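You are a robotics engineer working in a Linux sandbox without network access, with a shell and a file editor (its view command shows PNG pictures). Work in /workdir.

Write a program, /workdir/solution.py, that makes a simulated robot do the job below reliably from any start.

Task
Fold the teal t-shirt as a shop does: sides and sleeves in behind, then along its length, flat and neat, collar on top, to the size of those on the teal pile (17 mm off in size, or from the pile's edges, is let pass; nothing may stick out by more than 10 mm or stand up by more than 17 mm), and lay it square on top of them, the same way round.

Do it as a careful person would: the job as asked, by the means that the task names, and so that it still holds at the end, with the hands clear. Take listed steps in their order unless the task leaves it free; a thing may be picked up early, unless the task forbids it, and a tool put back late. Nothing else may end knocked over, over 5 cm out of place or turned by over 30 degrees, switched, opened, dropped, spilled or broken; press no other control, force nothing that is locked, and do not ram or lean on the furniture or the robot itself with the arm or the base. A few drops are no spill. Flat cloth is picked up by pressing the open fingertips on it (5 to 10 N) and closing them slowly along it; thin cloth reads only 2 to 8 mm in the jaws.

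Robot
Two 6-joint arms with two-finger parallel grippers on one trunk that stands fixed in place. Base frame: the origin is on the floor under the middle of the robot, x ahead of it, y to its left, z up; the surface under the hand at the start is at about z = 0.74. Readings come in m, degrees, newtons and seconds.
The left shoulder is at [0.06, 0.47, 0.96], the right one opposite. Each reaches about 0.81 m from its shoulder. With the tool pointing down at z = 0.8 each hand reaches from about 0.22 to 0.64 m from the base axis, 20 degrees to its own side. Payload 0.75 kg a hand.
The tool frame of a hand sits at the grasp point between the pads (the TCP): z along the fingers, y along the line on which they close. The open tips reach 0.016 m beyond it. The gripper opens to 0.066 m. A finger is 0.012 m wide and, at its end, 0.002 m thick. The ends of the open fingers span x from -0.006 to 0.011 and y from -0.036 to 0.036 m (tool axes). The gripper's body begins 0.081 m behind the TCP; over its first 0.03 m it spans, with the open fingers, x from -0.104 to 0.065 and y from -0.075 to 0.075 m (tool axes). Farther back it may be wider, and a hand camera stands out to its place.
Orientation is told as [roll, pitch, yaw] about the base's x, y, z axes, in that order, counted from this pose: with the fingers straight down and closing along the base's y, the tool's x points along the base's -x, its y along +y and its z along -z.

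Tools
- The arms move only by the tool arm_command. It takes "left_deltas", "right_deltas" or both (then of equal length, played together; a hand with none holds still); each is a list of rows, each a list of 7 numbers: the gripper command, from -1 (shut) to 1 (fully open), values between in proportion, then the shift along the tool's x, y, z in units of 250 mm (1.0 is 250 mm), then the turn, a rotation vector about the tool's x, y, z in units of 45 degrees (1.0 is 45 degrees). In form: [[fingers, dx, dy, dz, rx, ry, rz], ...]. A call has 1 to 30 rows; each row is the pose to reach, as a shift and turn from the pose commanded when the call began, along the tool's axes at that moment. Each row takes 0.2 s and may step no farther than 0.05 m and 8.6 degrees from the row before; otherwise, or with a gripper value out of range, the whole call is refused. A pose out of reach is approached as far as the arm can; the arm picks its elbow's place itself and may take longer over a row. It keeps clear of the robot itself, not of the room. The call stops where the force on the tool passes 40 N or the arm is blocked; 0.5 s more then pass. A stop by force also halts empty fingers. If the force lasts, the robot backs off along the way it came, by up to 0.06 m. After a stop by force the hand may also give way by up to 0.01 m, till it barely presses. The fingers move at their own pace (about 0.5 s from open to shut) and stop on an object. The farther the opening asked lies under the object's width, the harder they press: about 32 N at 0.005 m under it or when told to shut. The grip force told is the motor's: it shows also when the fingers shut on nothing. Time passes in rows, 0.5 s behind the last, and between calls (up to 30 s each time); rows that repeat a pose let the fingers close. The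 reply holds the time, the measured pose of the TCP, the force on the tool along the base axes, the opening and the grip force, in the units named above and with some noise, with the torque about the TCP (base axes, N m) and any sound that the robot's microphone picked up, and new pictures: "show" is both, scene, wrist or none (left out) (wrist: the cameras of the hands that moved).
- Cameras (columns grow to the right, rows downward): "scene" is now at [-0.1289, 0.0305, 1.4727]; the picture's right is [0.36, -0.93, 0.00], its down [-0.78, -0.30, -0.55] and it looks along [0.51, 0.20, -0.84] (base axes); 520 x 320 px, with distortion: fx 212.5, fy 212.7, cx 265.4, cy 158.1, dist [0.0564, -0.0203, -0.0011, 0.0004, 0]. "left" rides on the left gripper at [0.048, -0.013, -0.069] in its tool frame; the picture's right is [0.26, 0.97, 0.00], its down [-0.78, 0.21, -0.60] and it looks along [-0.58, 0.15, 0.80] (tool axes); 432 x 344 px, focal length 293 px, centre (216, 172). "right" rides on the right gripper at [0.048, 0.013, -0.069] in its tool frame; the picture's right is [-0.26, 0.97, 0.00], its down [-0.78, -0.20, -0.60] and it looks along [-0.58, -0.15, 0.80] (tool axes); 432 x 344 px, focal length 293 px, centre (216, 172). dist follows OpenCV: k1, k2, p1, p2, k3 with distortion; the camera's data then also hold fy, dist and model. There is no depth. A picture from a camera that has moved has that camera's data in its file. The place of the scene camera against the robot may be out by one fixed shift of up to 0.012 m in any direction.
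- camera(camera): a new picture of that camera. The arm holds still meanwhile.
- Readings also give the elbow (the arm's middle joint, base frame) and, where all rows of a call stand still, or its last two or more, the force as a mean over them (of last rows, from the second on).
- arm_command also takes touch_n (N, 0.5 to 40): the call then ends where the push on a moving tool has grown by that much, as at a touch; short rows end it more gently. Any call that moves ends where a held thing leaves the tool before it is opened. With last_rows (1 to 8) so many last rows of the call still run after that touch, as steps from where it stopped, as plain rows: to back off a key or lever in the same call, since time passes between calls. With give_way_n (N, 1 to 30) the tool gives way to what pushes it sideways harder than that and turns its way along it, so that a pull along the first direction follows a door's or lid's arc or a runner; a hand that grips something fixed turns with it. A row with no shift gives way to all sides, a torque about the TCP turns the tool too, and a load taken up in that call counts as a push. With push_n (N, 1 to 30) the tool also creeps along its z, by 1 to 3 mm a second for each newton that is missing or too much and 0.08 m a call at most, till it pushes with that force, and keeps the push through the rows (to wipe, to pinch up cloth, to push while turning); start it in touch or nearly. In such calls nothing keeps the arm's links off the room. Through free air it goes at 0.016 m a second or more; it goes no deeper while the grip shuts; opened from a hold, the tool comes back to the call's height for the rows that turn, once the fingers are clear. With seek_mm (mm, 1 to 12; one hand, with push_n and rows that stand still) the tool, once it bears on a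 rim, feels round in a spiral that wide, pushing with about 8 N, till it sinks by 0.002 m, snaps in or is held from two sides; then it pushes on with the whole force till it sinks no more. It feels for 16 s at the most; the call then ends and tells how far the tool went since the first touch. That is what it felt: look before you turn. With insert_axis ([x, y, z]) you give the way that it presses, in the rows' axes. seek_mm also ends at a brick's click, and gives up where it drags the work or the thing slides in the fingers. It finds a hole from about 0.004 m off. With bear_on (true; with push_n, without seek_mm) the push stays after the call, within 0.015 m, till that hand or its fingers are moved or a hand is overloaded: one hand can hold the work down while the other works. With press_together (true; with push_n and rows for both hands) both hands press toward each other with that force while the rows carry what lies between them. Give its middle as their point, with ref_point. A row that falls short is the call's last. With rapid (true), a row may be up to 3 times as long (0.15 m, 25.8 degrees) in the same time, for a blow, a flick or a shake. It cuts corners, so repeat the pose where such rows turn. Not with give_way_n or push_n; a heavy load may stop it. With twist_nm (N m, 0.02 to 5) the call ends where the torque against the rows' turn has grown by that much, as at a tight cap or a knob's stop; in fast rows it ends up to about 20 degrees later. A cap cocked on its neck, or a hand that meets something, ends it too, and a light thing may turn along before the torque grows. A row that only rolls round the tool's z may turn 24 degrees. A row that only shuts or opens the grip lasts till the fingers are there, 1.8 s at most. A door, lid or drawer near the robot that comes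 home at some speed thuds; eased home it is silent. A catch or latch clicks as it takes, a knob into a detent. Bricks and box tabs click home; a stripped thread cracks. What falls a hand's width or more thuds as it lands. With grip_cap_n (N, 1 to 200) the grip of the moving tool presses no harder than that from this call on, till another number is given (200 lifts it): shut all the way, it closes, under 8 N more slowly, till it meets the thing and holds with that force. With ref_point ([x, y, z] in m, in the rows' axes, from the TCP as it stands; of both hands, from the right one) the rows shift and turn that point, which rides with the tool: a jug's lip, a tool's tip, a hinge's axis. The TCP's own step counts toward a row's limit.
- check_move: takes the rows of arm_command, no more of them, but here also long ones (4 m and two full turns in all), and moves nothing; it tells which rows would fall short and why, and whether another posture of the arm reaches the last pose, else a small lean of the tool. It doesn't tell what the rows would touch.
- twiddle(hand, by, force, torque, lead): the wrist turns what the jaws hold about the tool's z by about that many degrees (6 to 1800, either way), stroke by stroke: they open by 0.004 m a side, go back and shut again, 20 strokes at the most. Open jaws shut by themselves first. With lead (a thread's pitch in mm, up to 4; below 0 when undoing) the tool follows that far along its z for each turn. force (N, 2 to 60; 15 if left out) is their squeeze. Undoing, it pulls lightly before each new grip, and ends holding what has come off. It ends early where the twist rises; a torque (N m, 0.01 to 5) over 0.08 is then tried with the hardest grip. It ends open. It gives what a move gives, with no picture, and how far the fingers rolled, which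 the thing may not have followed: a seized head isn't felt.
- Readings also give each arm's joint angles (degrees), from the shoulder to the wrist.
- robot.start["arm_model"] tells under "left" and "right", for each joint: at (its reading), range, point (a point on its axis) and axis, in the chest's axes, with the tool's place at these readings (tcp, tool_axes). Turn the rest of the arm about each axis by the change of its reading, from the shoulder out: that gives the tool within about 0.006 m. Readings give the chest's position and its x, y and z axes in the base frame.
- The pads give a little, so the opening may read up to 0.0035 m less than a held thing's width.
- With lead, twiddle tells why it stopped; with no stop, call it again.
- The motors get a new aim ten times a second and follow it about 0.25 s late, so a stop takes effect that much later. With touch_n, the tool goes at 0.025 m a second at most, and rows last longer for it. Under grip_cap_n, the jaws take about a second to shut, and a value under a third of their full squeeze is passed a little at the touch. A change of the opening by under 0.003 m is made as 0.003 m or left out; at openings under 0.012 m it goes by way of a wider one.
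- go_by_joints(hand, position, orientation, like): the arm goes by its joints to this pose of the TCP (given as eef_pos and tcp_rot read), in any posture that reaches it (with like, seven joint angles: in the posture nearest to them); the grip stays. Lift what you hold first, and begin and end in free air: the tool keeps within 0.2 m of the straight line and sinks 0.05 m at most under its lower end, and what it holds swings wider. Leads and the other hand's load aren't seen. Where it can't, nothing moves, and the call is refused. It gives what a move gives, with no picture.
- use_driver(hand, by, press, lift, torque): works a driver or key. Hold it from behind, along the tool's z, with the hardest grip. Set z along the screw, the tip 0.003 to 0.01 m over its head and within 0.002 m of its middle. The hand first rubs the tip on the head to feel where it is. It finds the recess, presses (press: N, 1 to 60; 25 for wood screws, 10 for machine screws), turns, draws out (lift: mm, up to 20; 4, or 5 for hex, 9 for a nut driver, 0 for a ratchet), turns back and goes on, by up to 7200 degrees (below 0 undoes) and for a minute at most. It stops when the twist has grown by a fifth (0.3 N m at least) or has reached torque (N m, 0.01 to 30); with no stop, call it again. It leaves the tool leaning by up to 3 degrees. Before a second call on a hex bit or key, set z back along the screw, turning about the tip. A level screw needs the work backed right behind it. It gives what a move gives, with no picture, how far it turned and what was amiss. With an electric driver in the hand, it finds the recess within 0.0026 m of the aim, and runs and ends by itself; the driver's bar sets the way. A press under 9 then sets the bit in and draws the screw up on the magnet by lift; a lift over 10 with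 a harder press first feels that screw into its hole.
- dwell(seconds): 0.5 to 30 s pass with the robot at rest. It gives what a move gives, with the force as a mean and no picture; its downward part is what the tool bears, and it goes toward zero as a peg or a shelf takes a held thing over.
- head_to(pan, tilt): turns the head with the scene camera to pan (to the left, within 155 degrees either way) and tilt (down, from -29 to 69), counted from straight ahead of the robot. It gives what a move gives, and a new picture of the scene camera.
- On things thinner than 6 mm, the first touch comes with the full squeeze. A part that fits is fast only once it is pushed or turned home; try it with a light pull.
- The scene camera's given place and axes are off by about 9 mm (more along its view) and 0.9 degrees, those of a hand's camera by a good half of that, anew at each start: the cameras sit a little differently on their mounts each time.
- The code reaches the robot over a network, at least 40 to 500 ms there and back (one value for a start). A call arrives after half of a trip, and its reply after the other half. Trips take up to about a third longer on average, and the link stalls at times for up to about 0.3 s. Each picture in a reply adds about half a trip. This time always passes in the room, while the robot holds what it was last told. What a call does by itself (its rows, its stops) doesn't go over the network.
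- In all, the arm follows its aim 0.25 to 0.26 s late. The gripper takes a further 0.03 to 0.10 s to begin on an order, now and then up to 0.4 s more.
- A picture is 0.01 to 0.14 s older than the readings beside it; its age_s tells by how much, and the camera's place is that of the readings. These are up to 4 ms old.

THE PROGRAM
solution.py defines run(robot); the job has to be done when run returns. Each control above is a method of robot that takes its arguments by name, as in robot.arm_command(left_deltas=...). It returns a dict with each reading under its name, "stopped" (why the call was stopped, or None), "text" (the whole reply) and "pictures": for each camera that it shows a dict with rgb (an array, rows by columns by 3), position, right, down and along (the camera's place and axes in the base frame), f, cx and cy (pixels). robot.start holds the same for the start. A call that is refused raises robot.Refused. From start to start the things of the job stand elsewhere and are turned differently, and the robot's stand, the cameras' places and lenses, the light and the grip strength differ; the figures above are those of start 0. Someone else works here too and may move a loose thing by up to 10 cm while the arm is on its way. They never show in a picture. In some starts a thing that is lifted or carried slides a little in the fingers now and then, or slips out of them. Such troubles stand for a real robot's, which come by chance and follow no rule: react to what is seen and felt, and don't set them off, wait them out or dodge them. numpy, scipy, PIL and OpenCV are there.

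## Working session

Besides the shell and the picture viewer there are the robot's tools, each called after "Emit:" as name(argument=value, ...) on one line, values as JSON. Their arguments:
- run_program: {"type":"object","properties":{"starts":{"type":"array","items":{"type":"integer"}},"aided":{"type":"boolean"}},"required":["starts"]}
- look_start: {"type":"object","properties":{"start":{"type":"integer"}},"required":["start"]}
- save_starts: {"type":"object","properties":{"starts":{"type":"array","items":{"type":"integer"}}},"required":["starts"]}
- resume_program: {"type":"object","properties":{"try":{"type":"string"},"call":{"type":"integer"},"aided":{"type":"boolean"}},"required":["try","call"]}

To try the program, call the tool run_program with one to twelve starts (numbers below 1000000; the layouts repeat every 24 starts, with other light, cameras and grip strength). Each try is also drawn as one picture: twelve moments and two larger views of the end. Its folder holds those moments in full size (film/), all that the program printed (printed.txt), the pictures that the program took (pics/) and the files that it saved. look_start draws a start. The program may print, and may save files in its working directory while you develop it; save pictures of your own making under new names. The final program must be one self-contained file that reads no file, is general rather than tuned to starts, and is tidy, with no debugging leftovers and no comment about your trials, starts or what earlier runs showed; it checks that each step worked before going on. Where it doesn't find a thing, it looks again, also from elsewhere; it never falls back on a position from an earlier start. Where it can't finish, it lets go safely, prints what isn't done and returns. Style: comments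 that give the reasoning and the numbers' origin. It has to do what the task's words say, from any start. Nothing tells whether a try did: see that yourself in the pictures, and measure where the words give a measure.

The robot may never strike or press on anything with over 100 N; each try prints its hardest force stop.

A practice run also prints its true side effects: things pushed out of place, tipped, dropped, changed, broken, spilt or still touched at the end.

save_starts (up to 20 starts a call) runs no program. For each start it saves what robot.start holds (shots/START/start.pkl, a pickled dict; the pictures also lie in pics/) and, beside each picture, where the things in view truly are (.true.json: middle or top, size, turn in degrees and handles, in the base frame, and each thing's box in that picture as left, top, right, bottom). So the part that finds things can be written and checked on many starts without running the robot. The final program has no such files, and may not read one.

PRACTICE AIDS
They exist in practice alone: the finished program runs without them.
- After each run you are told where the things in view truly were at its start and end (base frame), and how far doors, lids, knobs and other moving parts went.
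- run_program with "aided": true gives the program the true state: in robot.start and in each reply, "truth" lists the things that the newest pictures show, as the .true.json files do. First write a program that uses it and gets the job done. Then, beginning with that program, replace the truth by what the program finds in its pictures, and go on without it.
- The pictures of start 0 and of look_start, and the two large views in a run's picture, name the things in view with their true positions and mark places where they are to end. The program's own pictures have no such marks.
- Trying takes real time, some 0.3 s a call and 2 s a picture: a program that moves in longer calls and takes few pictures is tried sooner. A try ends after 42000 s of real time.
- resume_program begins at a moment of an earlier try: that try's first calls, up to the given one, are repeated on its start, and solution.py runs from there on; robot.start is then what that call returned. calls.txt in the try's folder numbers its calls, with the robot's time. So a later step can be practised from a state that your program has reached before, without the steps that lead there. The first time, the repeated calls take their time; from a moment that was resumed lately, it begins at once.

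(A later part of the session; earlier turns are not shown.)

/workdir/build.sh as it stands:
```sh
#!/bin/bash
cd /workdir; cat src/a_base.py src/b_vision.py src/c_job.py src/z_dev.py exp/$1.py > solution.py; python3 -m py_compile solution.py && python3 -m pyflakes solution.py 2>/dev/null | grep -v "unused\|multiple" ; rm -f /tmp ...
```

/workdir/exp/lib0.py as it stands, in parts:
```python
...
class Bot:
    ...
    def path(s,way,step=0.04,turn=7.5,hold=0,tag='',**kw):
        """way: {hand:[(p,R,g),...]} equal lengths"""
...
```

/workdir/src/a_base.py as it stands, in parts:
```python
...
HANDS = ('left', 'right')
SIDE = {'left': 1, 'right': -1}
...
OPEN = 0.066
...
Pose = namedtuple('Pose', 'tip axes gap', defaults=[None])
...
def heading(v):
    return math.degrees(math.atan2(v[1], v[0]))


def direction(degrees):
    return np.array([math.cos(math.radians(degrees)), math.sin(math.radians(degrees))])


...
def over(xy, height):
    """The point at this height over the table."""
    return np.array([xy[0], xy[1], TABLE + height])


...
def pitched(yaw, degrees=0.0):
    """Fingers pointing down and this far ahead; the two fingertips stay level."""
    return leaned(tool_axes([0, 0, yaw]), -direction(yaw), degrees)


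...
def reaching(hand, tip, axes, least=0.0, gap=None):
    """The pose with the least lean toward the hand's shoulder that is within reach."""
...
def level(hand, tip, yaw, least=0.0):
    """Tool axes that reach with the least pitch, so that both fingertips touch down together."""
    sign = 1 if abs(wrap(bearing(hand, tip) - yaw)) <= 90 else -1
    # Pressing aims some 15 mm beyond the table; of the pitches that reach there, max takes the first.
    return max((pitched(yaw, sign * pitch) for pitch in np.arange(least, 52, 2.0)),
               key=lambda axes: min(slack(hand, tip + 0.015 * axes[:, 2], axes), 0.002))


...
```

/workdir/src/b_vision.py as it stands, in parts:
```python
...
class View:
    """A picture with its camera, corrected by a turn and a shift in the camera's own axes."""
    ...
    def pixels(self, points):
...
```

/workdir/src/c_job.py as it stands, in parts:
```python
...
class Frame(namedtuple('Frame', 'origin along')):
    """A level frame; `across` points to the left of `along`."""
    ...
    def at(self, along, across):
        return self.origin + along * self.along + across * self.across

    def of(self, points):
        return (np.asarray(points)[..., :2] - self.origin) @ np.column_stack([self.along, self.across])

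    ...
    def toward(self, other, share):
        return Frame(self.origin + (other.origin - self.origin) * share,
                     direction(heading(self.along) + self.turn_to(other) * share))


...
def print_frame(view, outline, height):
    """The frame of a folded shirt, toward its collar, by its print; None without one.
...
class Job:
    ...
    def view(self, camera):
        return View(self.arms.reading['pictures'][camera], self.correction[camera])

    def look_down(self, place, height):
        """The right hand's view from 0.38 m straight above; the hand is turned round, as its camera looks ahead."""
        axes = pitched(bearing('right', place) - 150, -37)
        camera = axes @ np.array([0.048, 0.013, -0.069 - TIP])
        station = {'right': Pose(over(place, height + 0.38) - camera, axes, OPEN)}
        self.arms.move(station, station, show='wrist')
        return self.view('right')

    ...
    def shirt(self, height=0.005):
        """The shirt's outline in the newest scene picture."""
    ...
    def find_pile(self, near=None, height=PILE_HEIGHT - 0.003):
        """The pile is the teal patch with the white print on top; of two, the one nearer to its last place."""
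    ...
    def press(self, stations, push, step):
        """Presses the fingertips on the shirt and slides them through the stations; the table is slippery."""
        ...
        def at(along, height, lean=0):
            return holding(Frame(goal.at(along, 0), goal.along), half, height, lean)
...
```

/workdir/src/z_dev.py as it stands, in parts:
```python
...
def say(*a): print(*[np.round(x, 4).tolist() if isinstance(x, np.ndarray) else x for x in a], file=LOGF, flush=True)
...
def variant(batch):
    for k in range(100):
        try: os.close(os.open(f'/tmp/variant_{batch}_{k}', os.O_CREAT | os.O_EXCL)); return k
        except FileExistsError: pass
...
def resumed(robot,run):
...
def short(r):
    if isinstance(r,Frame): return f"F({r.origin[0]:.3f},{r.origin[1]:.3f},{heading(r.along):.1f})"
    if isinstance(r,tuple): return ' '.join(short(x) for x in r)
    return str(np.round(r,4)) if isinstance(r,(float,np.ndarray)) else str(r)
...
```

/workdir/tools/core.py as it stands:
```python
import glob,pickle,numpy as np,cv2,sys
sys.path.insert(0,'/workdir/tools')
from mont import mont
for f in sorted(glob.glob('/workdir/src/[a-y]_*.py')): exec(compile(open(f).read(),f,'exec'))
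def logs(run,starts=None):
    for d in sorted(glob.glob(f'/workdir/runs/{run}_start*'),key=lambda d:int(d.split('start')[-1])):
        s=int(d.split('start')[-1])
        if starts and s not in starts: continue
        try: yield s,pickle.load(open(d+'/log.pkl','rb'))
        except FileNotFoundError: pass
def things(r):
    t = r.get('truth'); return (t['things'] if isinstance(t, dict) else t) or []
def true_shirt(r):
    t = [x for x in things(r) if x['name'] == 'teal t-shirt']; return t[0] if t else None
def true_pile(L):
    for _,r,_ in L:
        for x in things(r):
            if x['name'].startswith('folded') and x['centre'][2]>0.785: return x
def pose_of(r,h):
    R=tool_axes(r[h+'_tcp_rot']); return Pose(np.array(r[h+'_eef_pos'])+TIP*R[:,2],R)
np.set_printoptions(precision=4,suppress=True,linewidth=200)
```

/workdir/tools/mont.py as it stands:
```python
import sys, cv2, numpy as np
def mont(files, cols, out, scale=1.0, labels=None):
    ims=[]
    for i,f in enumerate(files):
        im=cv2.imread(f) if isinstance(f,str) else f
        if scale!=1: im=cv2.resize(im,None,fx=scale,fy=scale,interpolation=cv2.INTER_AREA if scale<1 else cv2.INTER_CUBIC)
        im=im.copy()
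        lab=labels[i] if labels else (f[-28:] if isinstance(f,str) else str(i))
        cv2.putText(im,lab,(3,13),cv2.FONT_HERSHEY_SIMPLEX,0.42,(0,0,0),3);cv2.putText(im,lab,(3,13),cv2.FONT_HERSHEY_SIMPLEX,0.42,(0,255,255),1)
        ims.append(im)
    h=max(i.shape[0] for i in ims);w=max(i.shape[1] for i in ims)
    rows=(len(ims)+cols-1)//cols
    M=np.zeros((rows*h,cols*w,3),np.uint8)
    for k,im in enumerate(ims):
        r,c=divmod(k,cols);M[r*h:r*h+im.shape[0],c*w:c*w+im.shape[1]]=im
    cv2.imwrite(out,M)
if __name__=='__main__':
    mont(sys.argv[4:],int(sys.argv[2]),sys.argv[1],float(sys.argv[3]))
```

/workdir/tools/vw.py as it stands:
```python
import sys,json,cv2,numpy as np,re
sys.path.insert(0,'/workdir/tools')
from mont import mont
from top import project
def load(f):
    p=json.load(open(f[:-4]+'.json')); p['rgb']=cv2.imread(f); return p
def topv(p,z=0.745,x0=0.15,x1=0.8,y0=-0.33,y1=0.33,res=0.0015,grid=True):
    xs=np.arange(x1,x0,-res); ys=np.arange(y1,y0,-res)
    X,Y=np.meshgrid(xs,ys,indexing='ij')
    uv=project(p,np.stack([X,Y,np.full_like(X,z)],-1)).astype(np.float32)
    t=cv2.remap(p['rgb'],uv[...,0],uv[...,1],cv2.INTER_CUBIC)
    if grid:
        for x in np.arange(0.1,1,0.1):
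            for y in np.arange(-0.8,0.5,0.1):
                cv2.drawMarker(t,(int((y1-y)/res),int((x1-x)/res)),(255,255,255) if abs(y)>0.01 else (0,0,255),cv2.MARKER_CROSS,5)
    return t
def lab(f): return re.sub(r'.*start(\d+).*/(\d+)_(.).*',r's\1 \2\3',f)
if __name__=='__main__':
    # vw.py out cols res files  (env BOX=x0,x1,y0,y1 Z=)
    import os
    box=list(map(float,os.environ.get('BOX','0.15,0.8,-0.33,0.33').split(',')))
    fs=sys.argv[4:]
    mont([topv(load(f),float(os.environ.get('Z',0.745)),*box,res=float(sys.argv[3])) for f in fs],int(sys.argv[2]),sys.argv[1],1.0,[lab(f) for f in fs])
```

View /workdir/v/a.png

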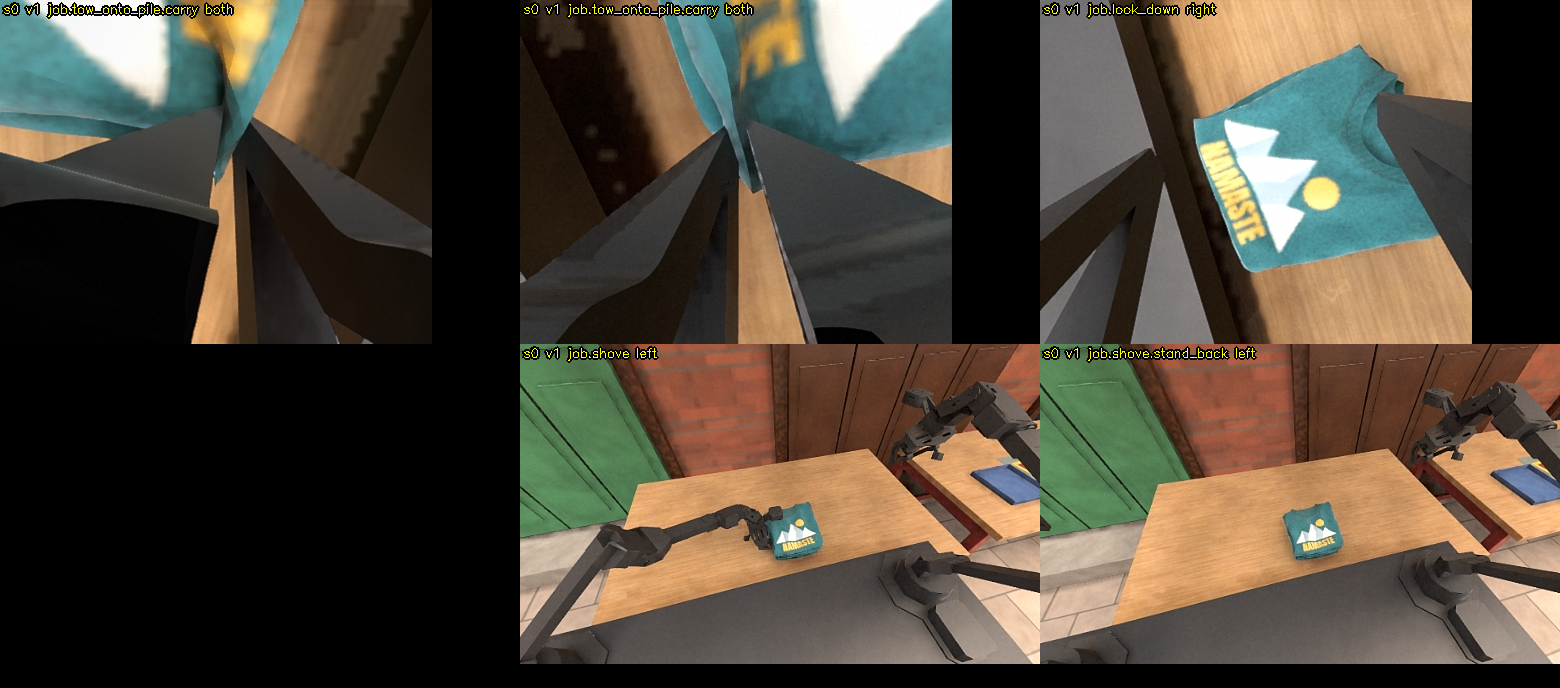

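View /workdir/runs/036_start0/film.png

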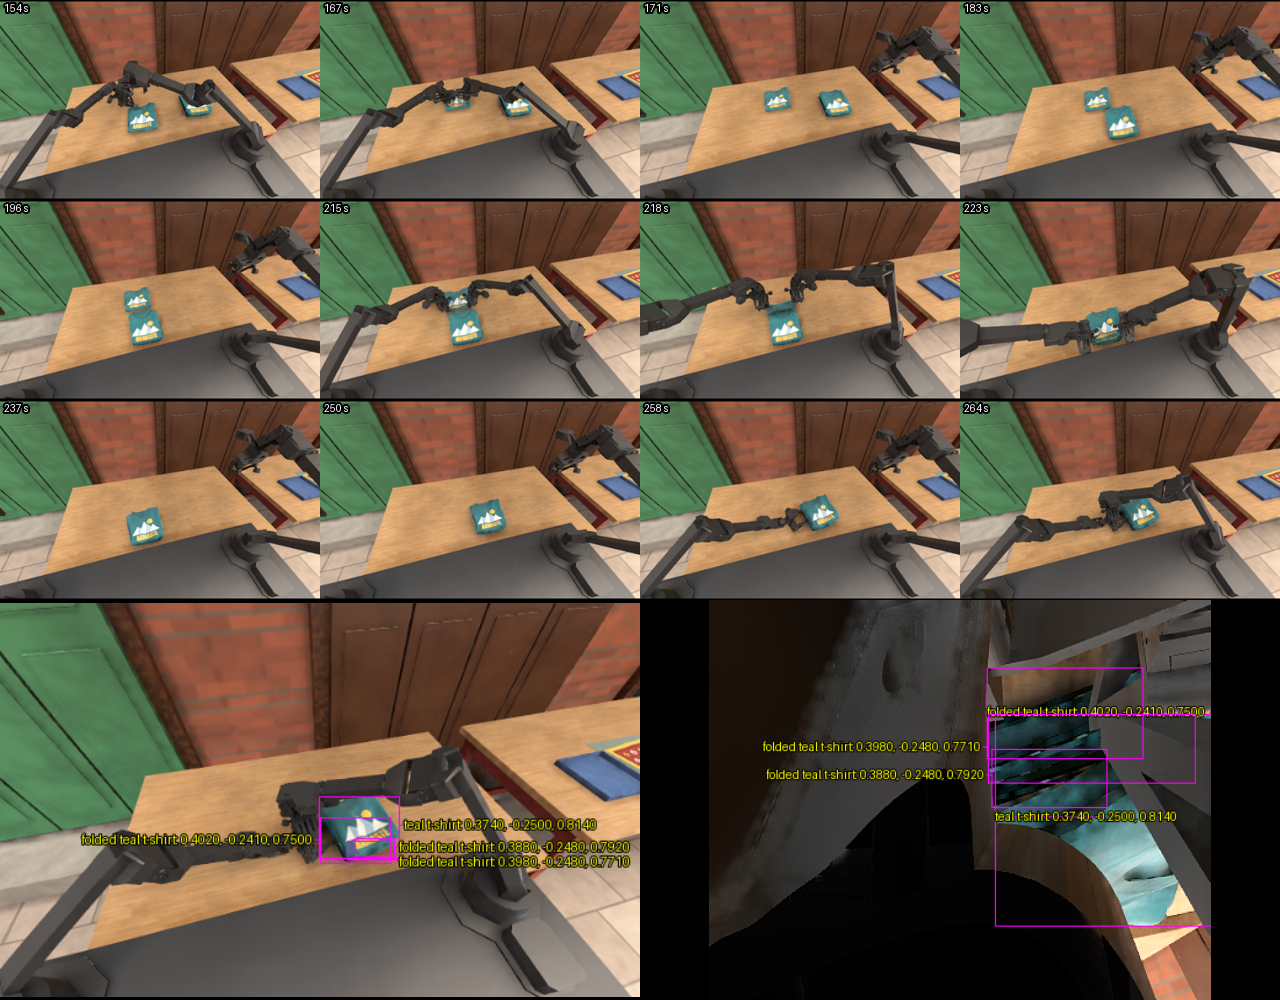

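```bash
cd /workdir; python - <<'E'
import sys; sys.path.insert(0,'tools')
from core import *
L=pickle.load(open('runs/036_start0/log.pkl','rb'))
for i in (1,3,9,18,19,23):
    t,r,c=L[i]; print(i,t,true_shirt(r))
print([x for x in things(L[23][1]) if x['name'].startswith('fold')])
E
BOX=0.2,0.5,-0.17,0.13 Z=0.815 python tools/pics.py v/a.png 2 4.0 036 'tr:look_down:0,top:let_go:0'
```

```text
1 job.stage.slide.press both {'name': 'teal t-shirt', 'centre': [0.426, -0.012, 0.753], 'corners': [[0.322, -0.097, 0.753], [0.525, -0.114, 0.765], [0.524, 0.08, 0.742], [0.335, 0.088, 0.756]], 'top_z': 0.779, 'own_corners': [[0.522, 0.033, 0.757], [0.503, -0.057, 0.748], [0.453, 0.006, 0.762], [0.453, 0.027, 0.75]], 'lies_open': 0.27, 'neck': [0.527, -0.021, 0.742]}
3 job.stage.slide.press.stand_back both {'name': 'teal t-shirt', 'centre': [0.605, -0.001, 0.753], 'corners': [[0.51, 0.093, 0.756], [0.506, -0.089, 0.752], [0.707, -0.1, 0.764], [0.697, 0.095, 0.742]], 'top_z': 0.778, 'own_corners': [[0.698, 0.048, 0.757], [0.684, -0.043, 0.748], [0.631, 0.018, 0.763], [0.63, 0.038, 0.75]], 'lies_open': 0.27, 'neck': [0.706, -0.006, 0.742]}
9 job.fetch_pile.slide.press.stand_back both {'name': 'teal t-shirt', 'centre': [0.605, -0.001, 0.753], 'corners': [[0.51, 0.093, 0.756], [0.506, -0.089, 0.752], [0.707, -0.1, 0.764], [0.697, 0.095, 0.742]], 'top_z': 0.778, 'own_corners': [[0.698, 0.048, 0.757], [0.684, -0.043, 0.748], [0.631, 0.018, 0.763], [0.63, 0.038, 0.75]], 'lies_open': 0.27, 'neck': [0.706, -0.006, 0.742]}
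18 job.tow_onto_pile.let_go.stand_back both {'name': 'teal t-shirt', 'centre': [0.327, -0.021, 0.815], 'corners': [[0.225, 0.068, 0.817], [0.236, -0.116, 0.808], [0.429, -0.119, 0.822], [0.419, 0.084, 0.799]], 'top_z': 0.836, 'own_corners': [[0.423, 0.034, 0.814], [0.418, -0.058, 0.812], [0.361, -0.002, 0.821], [0.353, 0.023, 0.812]], 'lies_open': 0.29, 'neck': [0.435, -0.015, 0.807]}
19 job.look_down right {'name': 'teal t-shirt', 'centre': [0.327, -0.021, 0.815], 'corners': [[0.225, 0.068, 0.817], [0.236, -0.116, 0.808], [0.429, -0.119, 0.822], [0.419, 0.084, 0.799]], 'top_z': 0.836, 'own_corners': [[0.423, 0.034, 0.814], [0.418, -0.058, 0.812], [0.361, -0.002, 0.821], [0.353, 0.023, 0.812]], 'lies_open': 0.29, 'neck': [0.435, -0.015, 0.807]}
23 job.shove.stand_back left {'name': 'teal t-shirt', 'centre': [0.361, -0.17, 0.814], 'corners': [[0.262, -0.077, 0.816], [0.267, -0.262, 0.808], [0.46, -0.271, 0.823], [0.456, -0.069, 0.797]], 'top_z': 0.836, 'own_corners': [[0.459, -0.118, 0.813], [0.451, -0.21, 0.812], [0.395, -0.152, 0.821], [0.388, -0.126, 0.812]], 'lies_open': 0.28, 'neck': [0.469, -0.167, 0.807]}
[{'name': 'folded teal t-shirt', 'centre': [0.375, -0.169, 0.792], 'size': [0.189, 0.229, 0.021], 'yaw': -92.0, 'tilt': 0, 'foot_top_z': [0.782, 0.802]}]
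```

View /workdir/v/a.png

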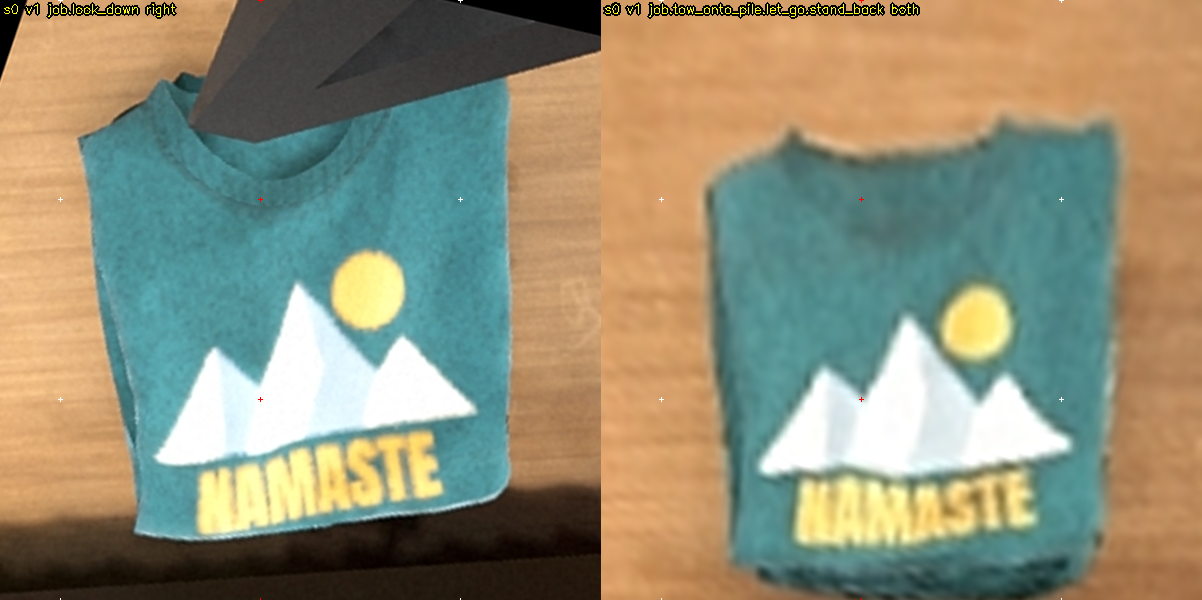

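```bash
cd /workdir; cat > tools/t1.py <<'E'
import sys; sys.path.insert(0,'tools')
from core import *
run=sys.argv[1]
ims=[];labs=[]
for s,L in logs(run):
    corr,p=pickle.load(open(f'runs/{run}_start{s}/state.pkl','rb'))
    for t,r,c in L:
        if t.endswith('tow_onto_pile both'):
            S=[x for x in things(r) if x['name'].startswith('fold')]
            for h in HANDS:
                v=View(r['pictures'][h],corr[h]); im=np.ascontiguousarray(r['pictures'][h]['rgb'][...,::-1]).copy()
                for x in S:
                    f=Frame(np.array(x['centre'][:2]),direction(x['yaw']+90))
                    for z in x['foot_top_z'][1:]:
                        pts=np.array([[*f.at(a*.1145,b*.0945),z] for a,b in((0,1),(-1,1),(-1,-1),(0,-1))])
                        pts=np.concatenate([np.linspace(a,b,30) for a,b in zip(pts,pts[1:])])
                        for u in v.pixels(pts): cv2.circle(im,tuple(int(q) for q in u),1,(0,0,255) if z>0.79 else (255,0,255),-1)
                cv2.circle(im,tuple(int(q) for q in v.pixels(pose_of(r,h).tip)),3,(0,255,255),-1)
                ims.append(im); labs.append(f'{s} {h}')
                print(h,corr[h],v.eye,pose_of(r,h).tip)
mont(ims,2 if len(ims)<3 else 4,'v/a.png',1.5 if len(ims)<3 else 0.9,labs)
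E
python tools/t1.py 036
```

```text
left [ 0.      0.      0.     -0.0017  0.0014  0.    ] [0.2532 0.0427 0.9456] [0.2375 0.0756 0.8535]
right [ 0.      0.      0.     -0.0027 -0.0027  0.    ] [ 0.2453 -0.0593  0.9575] [ 0.2354 -0.0914  0.8643]
```

View /workdir/v/a.png

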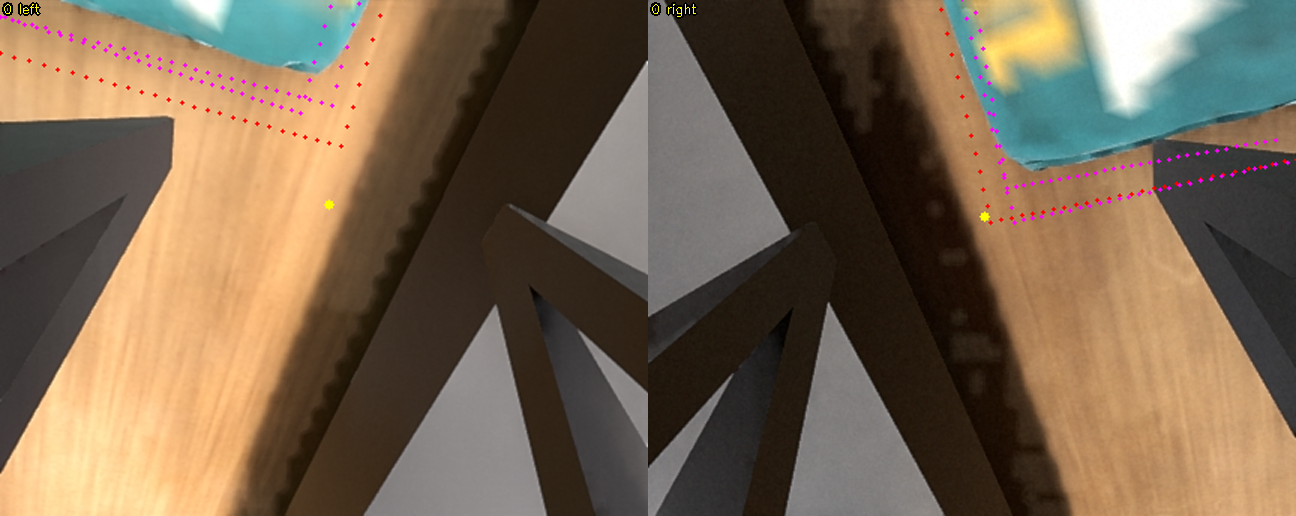

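```bash
cd /workdir; grep -A14 "def turn_strip" runs/028_start0/solution.py; BOX=0.16,0.76,-0.32,0.36 python tools/pics.py v/a.png 8 0.58 028 'top:smooth.press.stand_back:0,top:fold_far_side.let_go:0,top:turn_strip.*stand_back:-1,top:fold_length.let_go:0'
```

```text
    def turn_strip(self):
        """Turns the strip so that the collar is next to the robot, where both hands reach it."""
        frame, length, _ = self.rectangle(np.array([0.0, -1.0]), 0.17)
        goal = np.array([0.26, 0.005]) + direction(-10) * length / 2

        def pressed(share):
            yaw = heading(frame.along) + (-10 - heading(frame.along)) * share
            now = Frame(frame.origin + (goal - frame.origin) * share, direction(yaw))
            return {'left': reaching('left', over(now.at(-0.15, 0), 0.014), pitched(yaw), 16, 0.0),
                    'right': reaching('right', over(now.at(0.13, 0), 0.014), pitched(yaw + 70), 12 + 24 * share, 0.0)}
        self.press([pressed(share) for share in np.linspace(0, 1, 7)], 6, 0.03)

    def fold_length(self):
        """Lays the collar end over onto the hem."""
        frame, length, width = self.rectangle(direction(-10), 0.17)
```

View /workdir/v/a.png

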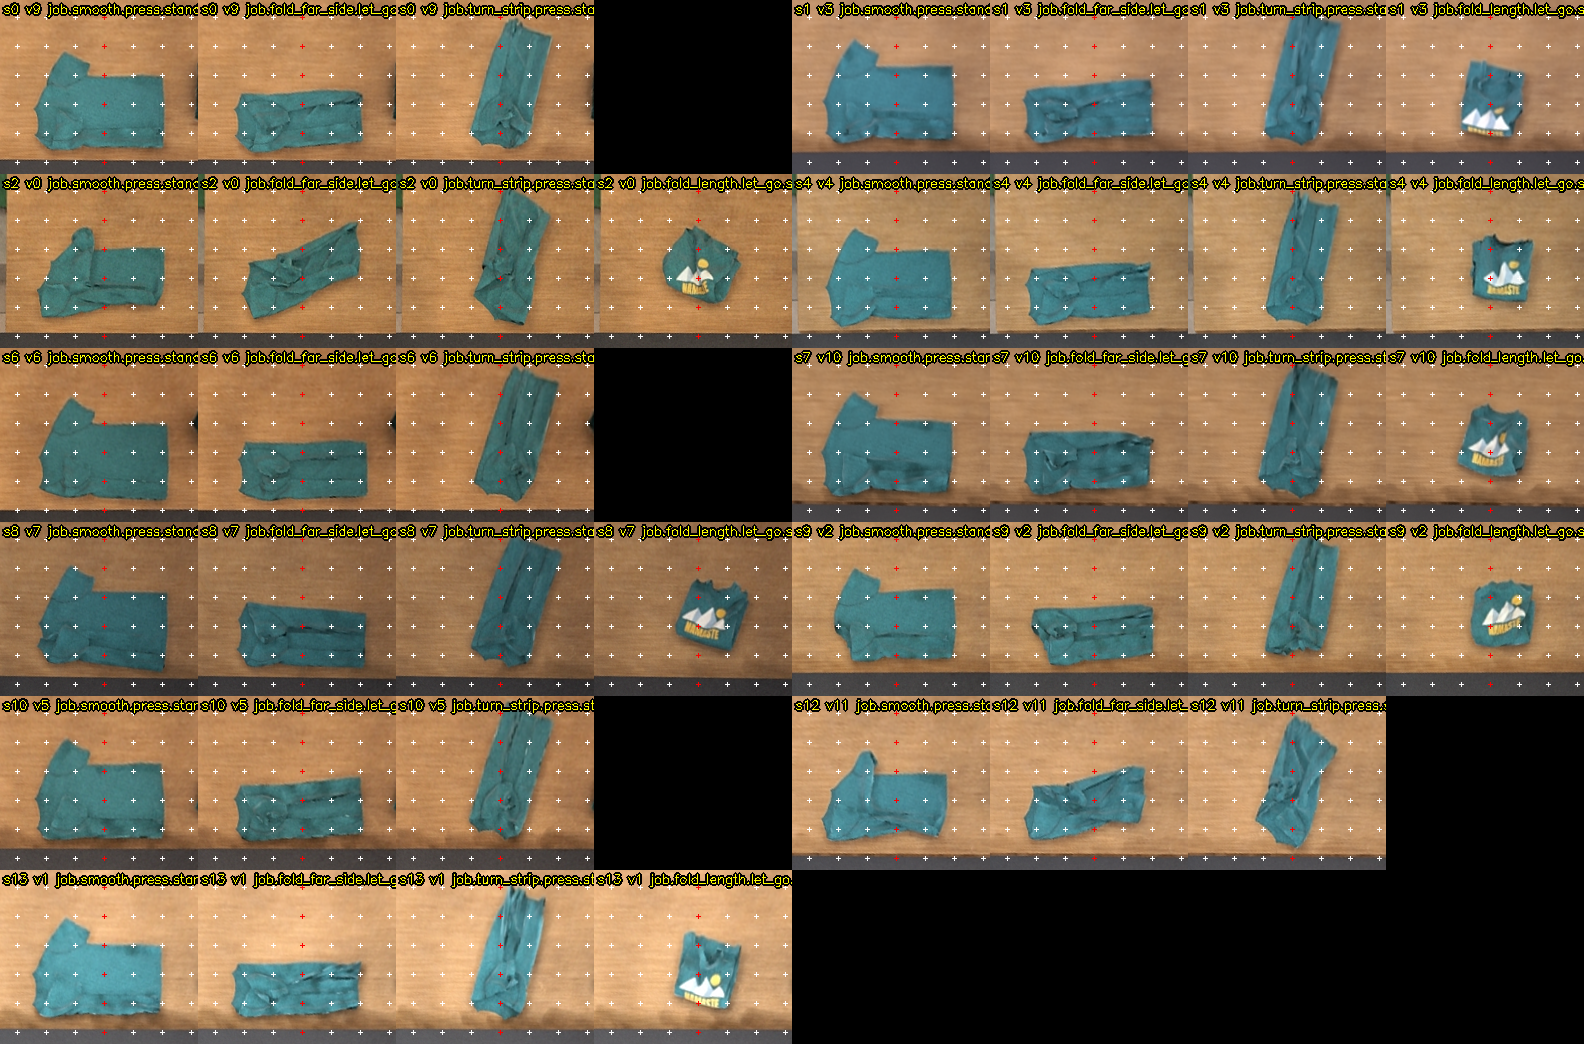

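```bash
cd /workdir; cat > exp/h3.py <<'E'
P=dict(bite=0.008,high=0.16,lean=15,end=0.005)
def shape(j,tag):
    T=true_shirt(j.arms.reading); c=np.array(T['corners'])[:,:2]; o=np.array(T['own_corners'])[:,:2]; n=np.array(T['neck'][:2])
    f=print_frame(j.view('scene'),j.shirt(0.015),0.018); f=Frame(np.array(T['centre'][:2]),f.along)
    say('SHAPE',tag,short(f),np.round(1000*f.of(c)).astype(int).tolist(),np.round(1000*f.of(o)).astype(int).tolist(),np.round(1000*f.of(n)),T['top_z'])
    return f
def one(j,a,b):
    fr=[a.toward(b,s) for s in np.linspace(0,1,7)]
    j.press([{'left':Pose(over(f.at(-0.02,0),0.03),level('left',over(f.at(-0.02,0),0.01),heading(f.along)-43),OPEN)} for f in fr],6,0.025)
def two(j,a,b):
    fr=[a.toward(b,s) for s in np.linspace(0,1,7)]
    j.press([{h:reaching(h,over(f.at(-0.02-0.045*SIDE[h],0.055*SIDE[h]),0.03),pitched(heading(f.along)+40),20,0.0) for h in HANDS} for f in fr],4,0.025)
def job(robot):
    j,s,t=resumed(robot,'024'); k=variant('h3'); say('variant',k,s,t); arms=j.arms
    j.find_pile(); f=shape(j,'start')
    A=Frame(np.array([0.36,0.07]),direction(-80)); B=Frame(np.array([0.605,0.0]),direction(0))
    if k%2==0:
        one(j,f,A); f=shape(j,'cross'); one(j,f,B); shape(j,'staged')
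    else:
        two(j,f,A); f=shape(j,'cross'); two(j,f,Frame(np.array([0.56,0.0]),direction(0))); shape(j,'staged')
    j.look_down(np.array([0.5,0]),0.0)
E
./build.sh h3
```

```text
(no output)
```

Emit:
resume_program(try="024_start0", call=46, aided=true)

```text
start 0: the program ran to its end; ended at 190 s after 7 calls; force stops 0; side effects: none; picture: runs/037_start0/film.png
truly, at the start (base frame, m): teal t-shirt middle [0.423, 0.073, 0.768], its own corners (two of the hem, then the upper outer ends) [[0.37, 0.112, 0.742], [0.367, 0.02, 0.742], [0.386, -0.016, 0.741], [0.41, 0.166, 0.741]], the middle of its top edge [0.51, 0.02, 0.742], 21% lying open; folded teal t-shirt middle [0.45, -0.392, 0.792], turned -94.0 degrees
truly, at the end (base frame, m): teal t-shirt middle [0.582, -0.005, 0.752], its own corners (two of the hem, then the upper outer ends) [[0.688, -0.007, 0.756], [0.632, -0.079, 0.748], [0.613, 0.0, 0.759], [0.623, 0.018, 0.753]], the middle of its top edge [0.674, -0.058, 0.742], 29% lying open
```

Emit:
resume_program(try="024_start0", call=46, aided=true)

```text
start 0: the program ran to its end; ended at 190 s after 7 calls; force stops 0; side effects: none; picture: runs/038_start0/film.png
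truly, at the start (base frame, m): teal t-shirt middle [0.423, 0.073, 0.768], its own corners (two of the hem, then the upper outer ends) [[0.37, 0.112, 0.742], [0.367, 0.02, 0.742], [0.386, -0.016, 0.741], [0.41, 0.166, 0.741]], the middle of its top edge [0.51, 0.02, 0.742], 21% lying open; folded teal t-shirt middle [0.45, -0.392, 0.792], turned -94.0 degrees
truly, at the end (base frame, m): teal t-shirt middle [0.562, 0.008, 0.754], its own corners (two of the hem, then the upper outer ends) [[0.663, 0.048, 0.755], [0.633, -0.038, 0.749], [0.594, 0.026, 0.763], [0.595, 0.046, 0.751]], the middle of its top edge [0.672, -0.006, 0.742], 27% lying open
```

```bash
cd /workdir; for r in 037 038; do grep -v "shirt \[" runs/${r}_start0/log.txt | cut -c1-260 | grep -v "^     .*gap 0.06[56]"; done; BOX=0.16,0.76,-0.25,0.3 python tools/pics.py v/a.png 4 1.3 '03[78]' 'top:stand_back:0,top:stand_back:1'
```

```text
variant 0 0 job.stand_back both
SHAPE start F(0.426,-0.012,-1.9) [[-101, -88], [102, -99], [95, 95], [-94, 97]] [[94, 48], [78, -42], [26, 19], [26, 40]] [101.0, -6.0] 0.779
[1] job.one.press left t=162.3 real=4  
[2] job.one.press! left t=167.6 real=69  
[3] job.one.press.stand_back left t=171.9 real=92  
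SHAPE cross F(0.374,0.052,-42.6) [[-105, -84], [98, -98], [99, 89], [-93, 101]] [[96, 42], [78, -45], [25, 16], [27, 37]] [106.0, -9.0] 0.778
[4] job.one.press left t=175.5 real=95  
[5] job.one.press! left t=181.0 real=166  
[6] job.one.press.stand_back left t=185.3 real=193  
SHAPE staged F(0.582,-0.005,-25.5) [[-105, -84], [99, -99], [100, 91], [-93, 101]] [[96, 44], [77, -45], [26, 18], [27, 38]] [106.0, -8.0] 0.777
[7] job.look_down right t=189.8 real=196  
variant 1 0 job.stand_back both
SHAPE start F(0.426,-0.012,-1.9) [[-101, -88], [102, -99], [95, 95], [-94, 97]] [[94, 48], [78, -42], [26, 19], [26, 40]] [101.0, -6.0] 0.779
[1] job.two.press both t=162.1 real=4  
     left tip [0.3695, 0.0465, 0.7757] [-20.5, 0.2, 38.6] err [7, 1, 6] F [0.2, -0.9, 0.5] gap 0.0 
     right tip [0.4531, -0.0671, 0.7758] [2.6, -20.2, 37.4] err [4, 1, 6] F [0.3, 0.5, 0.8] gap 0.0 
[2] job.two.press! both t=167.3 real=100  
     left tip [0.41, 0.1261, 0.7499] [-1.5, -21.5, -40.2] err [7, -17, -20] F [0.6, -2.7, 6.4] gap 0.0 
     right tip [0.3249, 0.0379, 0.7496] [19.7, 3.8, -39.5] err [15, 2, -20] F [-1.3, -3.0, 2.8] gap 0.0 
[3] job.two.press.stand_back both t=171.6 real=142  
SHAPE cross F(0.374,0.070,-77.1) [[-101, -88], [102, -96], [94, 102], [-101, 82]] [[95, 54], [76, -38], [29, 22], [27, 44]] [109.0, 1.0] 0.78
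[4] job.two.press both t=175.5 real=147  
     left tip [0.4184, 0.1565, 0.7696] [-1.6, -19.4, -35.7] err [5, 11, 0] F [1.6, -0.7, 1.3] gap 0.0 
     right tip [0.3237, 0.0386, 0.7718] [19.7, 3.3, -36.1] err [-2, 5, 2] F [0.0, 0.9, 0.8] gap 0.0 
[5] job.two.press! both t=180.8 real=238  
     left tip [0.5038, 0.0681, 0.7487] [-18.7, -2.4, 41.5] err [9, 13, -21] F [-1.8, 2.1, 3.2] gap 0.0 
     right tip [0.5781, -0.0405, 0.7522] [0.2, -23.7, 40.0] err [-7, 14, -18] F [-5.4, -3.4, 3.5] gap 0.0 
[6] job.two.press.stand_back both t=185.1 real=281  
SHAPE staged F(0.562,0.008,-11.8) [[-98, -94], [106, -88], [84, 105], [-105, 70]] [[91, 60], [79, -31], [28, 24], [25, 44]] [111.0, 9.0] 0.782
[7] job.look_down right t=189.6 real=285  
```

View /workdir/v/a.png

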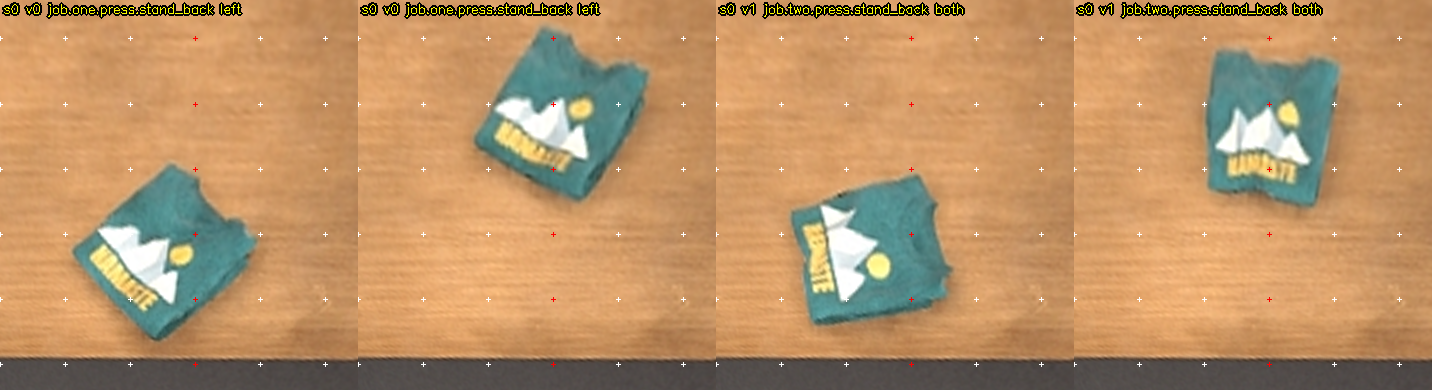

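```bash
cd /workdir; cat > exp/h3.py <<'E'
P=dict(bite=0.008,high=0.16,lean=15,end=0.005)
def shape(j,tag):
    T=true_shirt(j.arms.reading); c=np.array(T['corners'])[:,:2]; o=np.array(T['own_corners'])[:,:2]; n=np.array(T['neck'][:2])
    f=print_frame(j.view('scene'),j.shirt(0.015),0.018); f=Frame(np.array(T['centre'][:2]),f.along)
    say('SHAPE',tag,short(f),np.round(1000*f.of(c)).astype(int).tolist(),np.round(1000*f.of(o)).astype(int).tolist(),np.round(1000*f.of(n)),T['top_z'])
    return f
def two(j,a,b,wide,skew,back,push):
    ss=np.linspace(0,1,7)
    def st(s):
        f=a.toward(b,s); r=0.065+wide*min(1,3*s); line=direction(heading(f.along)+90+skew)
        return {h:reaching(h,over(f.at(back,0)+SIDE[h]*r*line,0.03),pitched(heading(f.along)+skew),18,0.0) for h in HANDS}
    j.press([st(s) for s in ss],push,0.025)
def job(robot):
    j,s,t=resumed(robot,'024'); k=variant('h3b'); say('variant',k,s,t); arms=j.arms
    j.find_pile(); f=shape(j,'start'); wide=[0.012,0.02][k%2]; push=[4,3][k%2]
    A=Frame(np.array([0.36,0.07]),direction(-80))
    two(j,f,A,wide,40,-0.01,push); f=shape(j,'cross')
    two(j,f,Frame(np.array([0.48,0.0]),direction(0)),wide,40,-0.01,push); f=shape(j,'turned')
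    two(j,f,Frame(np.array([0.61,0.0]),direction(0)),wide/2,0,-0.05,push); f=shape(j,'staged')
E
./build.sh h3
```

```text
(no output)
```

Emit:
resume_program(try="024_start0", call=46, aided=true)

```text
start 0: the program ran to its end; ended at 198 s after 9 calls; force stops 0; side effects: none; picture: runs/039_start0/film.png
truly, at the start (base frame, m): teal t-shirt middle [0.423, 0.073, 0.768], its own corners (two of the hem, then the upper outer ends) [[0.37, 0.112, 0.742], [0.367, 0.02, 0.742], [0.386, -0.016, 0.741], [0.41, 0.166, 0.741]], the middle of its top edge [0.51, 0.02, 0.742], 21% lying open; folded teal t-shirt middle [0.45, -0.392, 0.792], turned -94.0 degrees
truly, at the end (base frame, m): teal t-shirt middle [0.603, -0.002, 0.752], its own corners (two of the hem, then the upper outer ends) [[0.699, 0.037, 0.756], [0.677, -0.051, 0.749], [0.631, 0.014, 0.762], [0.63, 0.035, 0.75]], the middle of its top edge [0.713, -0.013, 0.742], 29% lying open; folded teal t-shirt middle [0.45, -0.392, 0.792], turned -94.0 degrees; folded teal t-shirt middle [0.453, -0.401, 0.771], turned -93.0 degrees; folded teal t-shirt middle [0.458, -0.397, 0.75], turned -95.0 degrees
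```

Emit:
resume_program(try="024_start0", call=46, aided=true)

```text
start 0: the program ran to its end; ended at 198 s after 9 calls; force stops 0; side effects: none; picture: runs/040_start0/film.png
truly, at the start (base frame, m): teal t-shirt middle [0.423, 0.073, 0.768], its own corners (two of the hem, then the upper outer ends) [[0.37, 0.112, 0.742], [0.367, 0.02, 0.742], [0.386, -0.016, 0.741], [0.41, 0.166, 0.741]], the middle of its top edge [0.51, 0.02, 0.742], 21% lying open; folded teal t-shirt middle [0.45, -0.392, 0.792], turned -94.0 degrees
truly, at the end (base frame, m): teal t-shirt middle [0.601, -0.002, 0.752], its own corners (two of the hem, then the upper outer ends) [[0.699, 0.032, 0.756], [0.674, -0.057, 0.749], [0.63, 0.013, 0.762], [0.63, 0.035, 0.75]], the middle of its top edge [0.709, -0.019, 0.742], 29% lying open; folded teal t-shirt middle [0.45, -0.392, 0.792], turned -94.0 degrees; folded teal t-shirt middle [0.453, -0.401, 0.771], turned -93.0 degrees; folded teal t-shirt middle [0.458, -0.397, 0.75], turned -95.0 degrees
```

```bash
cd /workdir; ls runs | tail -3; for r in 039 040; do grep -v "shirt \[" runs/${r}_start0/log.txt | cut -c1-200 | grep -v "^     .*gap 0.06[56]" | grep -v "stand_back"; done; BOX=0.16,0.76,-0.25,0.3 python tools/pics.py v/a.png 6 0.95 '0[34][90]' 'top:two.*stand_back:0,top:two.*stand_back:1,top:two.*stand_back:2'
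```

```text
038_start0
039_start0
040_start0
SHAPE start F(0.426,-0.012,-1.9) [[-101, -88], [102, -99], [95, 95], [-94, 97]] [[94, 48], [78, -42], [26, 19], [26, 40]] [101.0, -6.0] 0.779
[1] job.two.press both t=162.1 real=3  
     left tip [0.3827, 0.0415, 0.7752] [-18.7, -0.1, 38.6] err [7, 2, 5] F [0.3, -0.9, 0.5] gap 0.0 
     right tip [0.46, -0.0624, 0.7757] [2.0, -18.1, 37.4] err [4, 0, 6] F [0.4, 0.5, 0.8] gap 0.0 
[2] job.two.press! both t=167.5 real=59  
     left tip [0.4136, 0.1213, 0.7494] [-1.3, -19.6, -40.1] err [6, -18, -21] F [0.1, -2.8, 7.0] gap 0.0 
     right tip [0.3242, 0.0228, 0.7493] [17.9, 3.3, -39.9] err [15, 2, -21] F [-1.3, -2.9, 3.6] gap 0.0 
SHAPE cross F(0.370,0.066,-71.5) [[-106, -83], [99, -104], [101, 90], [-91, 102]] [[97, 42], [75, -46], [28, 19], [29, 40]] [110.0, -7.0] 0.775
[4] job.two.press both t=175.9 real=87  
     left tip [0.4071, 0.1427, 0.7703] [-3.7, -16.6, -30.0] err [6, 12, 0] F [1.6, -0.6, 1.4] gap 0.0 
     right tip [0.3304, 0.0245, 0.7712] [18.1, 0.8, -31.1] err [-2, 4, 1] F [0.1, 0.8, 0.8] gap 0.0 
[5] job.two.press! both t=181.3 real=141  
     left tip [0.4301, 0.0723, 0.7486] [-16.4, -0.5, 41.0] err [10, 13, -21] F [-1.0, 1.9, 2.7] gap 0.0 
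     right tip [0.5122, -0.0431, 0.7513] [1.3, -17.6, 40.2] err [-7, 16, -19] F [-1.8, -0.6, 3.1] gap 0.0 
SHAPE turned F(0.486,0.007,-5.4) [[-109, -79], [97, -106], [102, 84], [-89, 105]] [[97, 38], [75, -48], [29, 17], [27, 37]] [109.0, -10.0] 0.775
[7] job.two.press both t=189.2 real=166  
     left tip [0.4432, 0.0716, 0.7729] [-12.2, -14.2, -4.1] err [1, -5, 3] F [0.8, -0.4, 0.6] gap 0.0 
     right tip [0.436, -0.0575, 0.7722] [14.5, -11.2, -6.5] err [6, -4, 2] F [0.8, -0.2, 0.4] gap 0.0 
[8] job.two.press! both t=193.3 real=203  
     left tip [0.557, 0.0573, 0.7503] [-11.9, -13.9, 1.0] err [-3, -14, -20] F [-3.5, 3.1, 2.1] gap 0.0 
     right tip [0.5623, -0.0687, 0.7514] [11.4, -13.7, -1.6] err [2, 2, -19] F [-3.9, -2.4, 2.6] gap 0.0 
SHAPE staged F(0.603,-0.002,-2.6) [[-105, -84], [100, -104], [96, 89], [-94, 101]] [[94, 43], [76, -46], [27, 17], [25, 38]] [110.0, -6.0] 0.775
SHAPE start F(0.426,-0.012,-1.9) [[-101, -88], [102, -99], [95, 95], [-94, 97]] [[94, 48], [78, -42], [26, 19], [26, 40]] [101.0, -6.0] 0.779
[1] job.two.press both t=162.1 real=3  
     left tip [0.3828, 0.0416, 0.7758] [-18.9, -0.1, 38.6] err [7, 2, 6] F [0.2, -0.9, 0.6] gap 0.0 
     right tip [0.4597, -0.0623, 0.7753] [2.2, -18.3, 37.2] err [4, 1, 5] F [0.3, 0.5, 0.8] gap 0.0 
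[2] job.two.press! both t=167.4 real=54  
     left tip [0.4143, 0.1325, 0.7496] [-1.0, -18.7, -39.9] err [1, -12, -20] F [-1.4, -0.9, 5.4] gap 0.0 
     right tip [0.3162, 0.0162, 0.75] [17.6, 3.1, -39.4] err [13, 1, -20] F [-1.1, -2.2, 2.1] gap 0.0 
SHAPE cross F(0.361,0.062,-65.8) [[-108, -75], [94, -107], [102, 87], [-89, 106]] [[97, 39], [75, -51], [27, 16], [29, 38]] [109.0, -12.0] 0.775
[4] job.two.press both t=175.7 real=82  
     left tip [0.3949, 0.1368, 0.7736] [-6.2, -17.0, -24.1] err [10, 7, 4] F [1.5, -0.7, 1.3] gap 0.0 
     right tip [0.3287, 0.0172, 0.772] [18.4, -1.0, -25.8] err [0, 5, 2] F [0.1, 0.9, 0.7] gap 0.0 
[5] job.two.press! both t=180.9 real=129  
     left tip [0.428, 0.0729, 0.7496] [-17.6, -0.9, 40.7] err [13, 8, -20] F [-0.8, 1.6, 2.2] gap 0.0 
     right tip [0.5174, -0.0523, 0.7515] [1.3, -17.7, 39.6] err [-7, 13, -19] F [-4.6, -2.7, 3.1] gap 0.0 
SHAPE turned F(0.485,-0.006,-1.5) [[-112, -73], [91, -111], [106, 81], [-86, 110]] [[99, 35], [73, -55], [30, 15], [29, 36]] [108.0, -16.0] 0.775
[7] job.two.press both t=189.1 real=154  
     left tip [0.4386, 0.0564, 0.7735] [-13.2, -12.5, -0.1] err [2, -4, 3] F [0.7, -0.4, 0.6] gap 0.0 
     right tip [0.4409, -0.0734, 0.7738] [13.6, -12.2, -2.9] err [8, -4, 4] F [0.8, -0.2, 0.4] gap 0.0 
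[8] job.two.press! both t=193.2 real=190  
     left tip [0.558, 0.0604, 0.75] [-11.7, -13.4, 0.9] err [-2, -15, -20] F [-3.6, 2.6, 2.4] gap 0.0 
     right tip [0.5634, -0.0711, 0.7519] [11.4, -13.8, -1.4] err [3, 4, -18] F [-3.8, -2.1, 2.2] gap 0.0 
SHAPE staged F(0.601,-0.002,-2.1) [[-109, -78], [95, -108], [103, 84], [-90, 107]] [[97, 38], [75, -52], [28, 16], [28, 38]] [109.0, -13.0] 0.774
```

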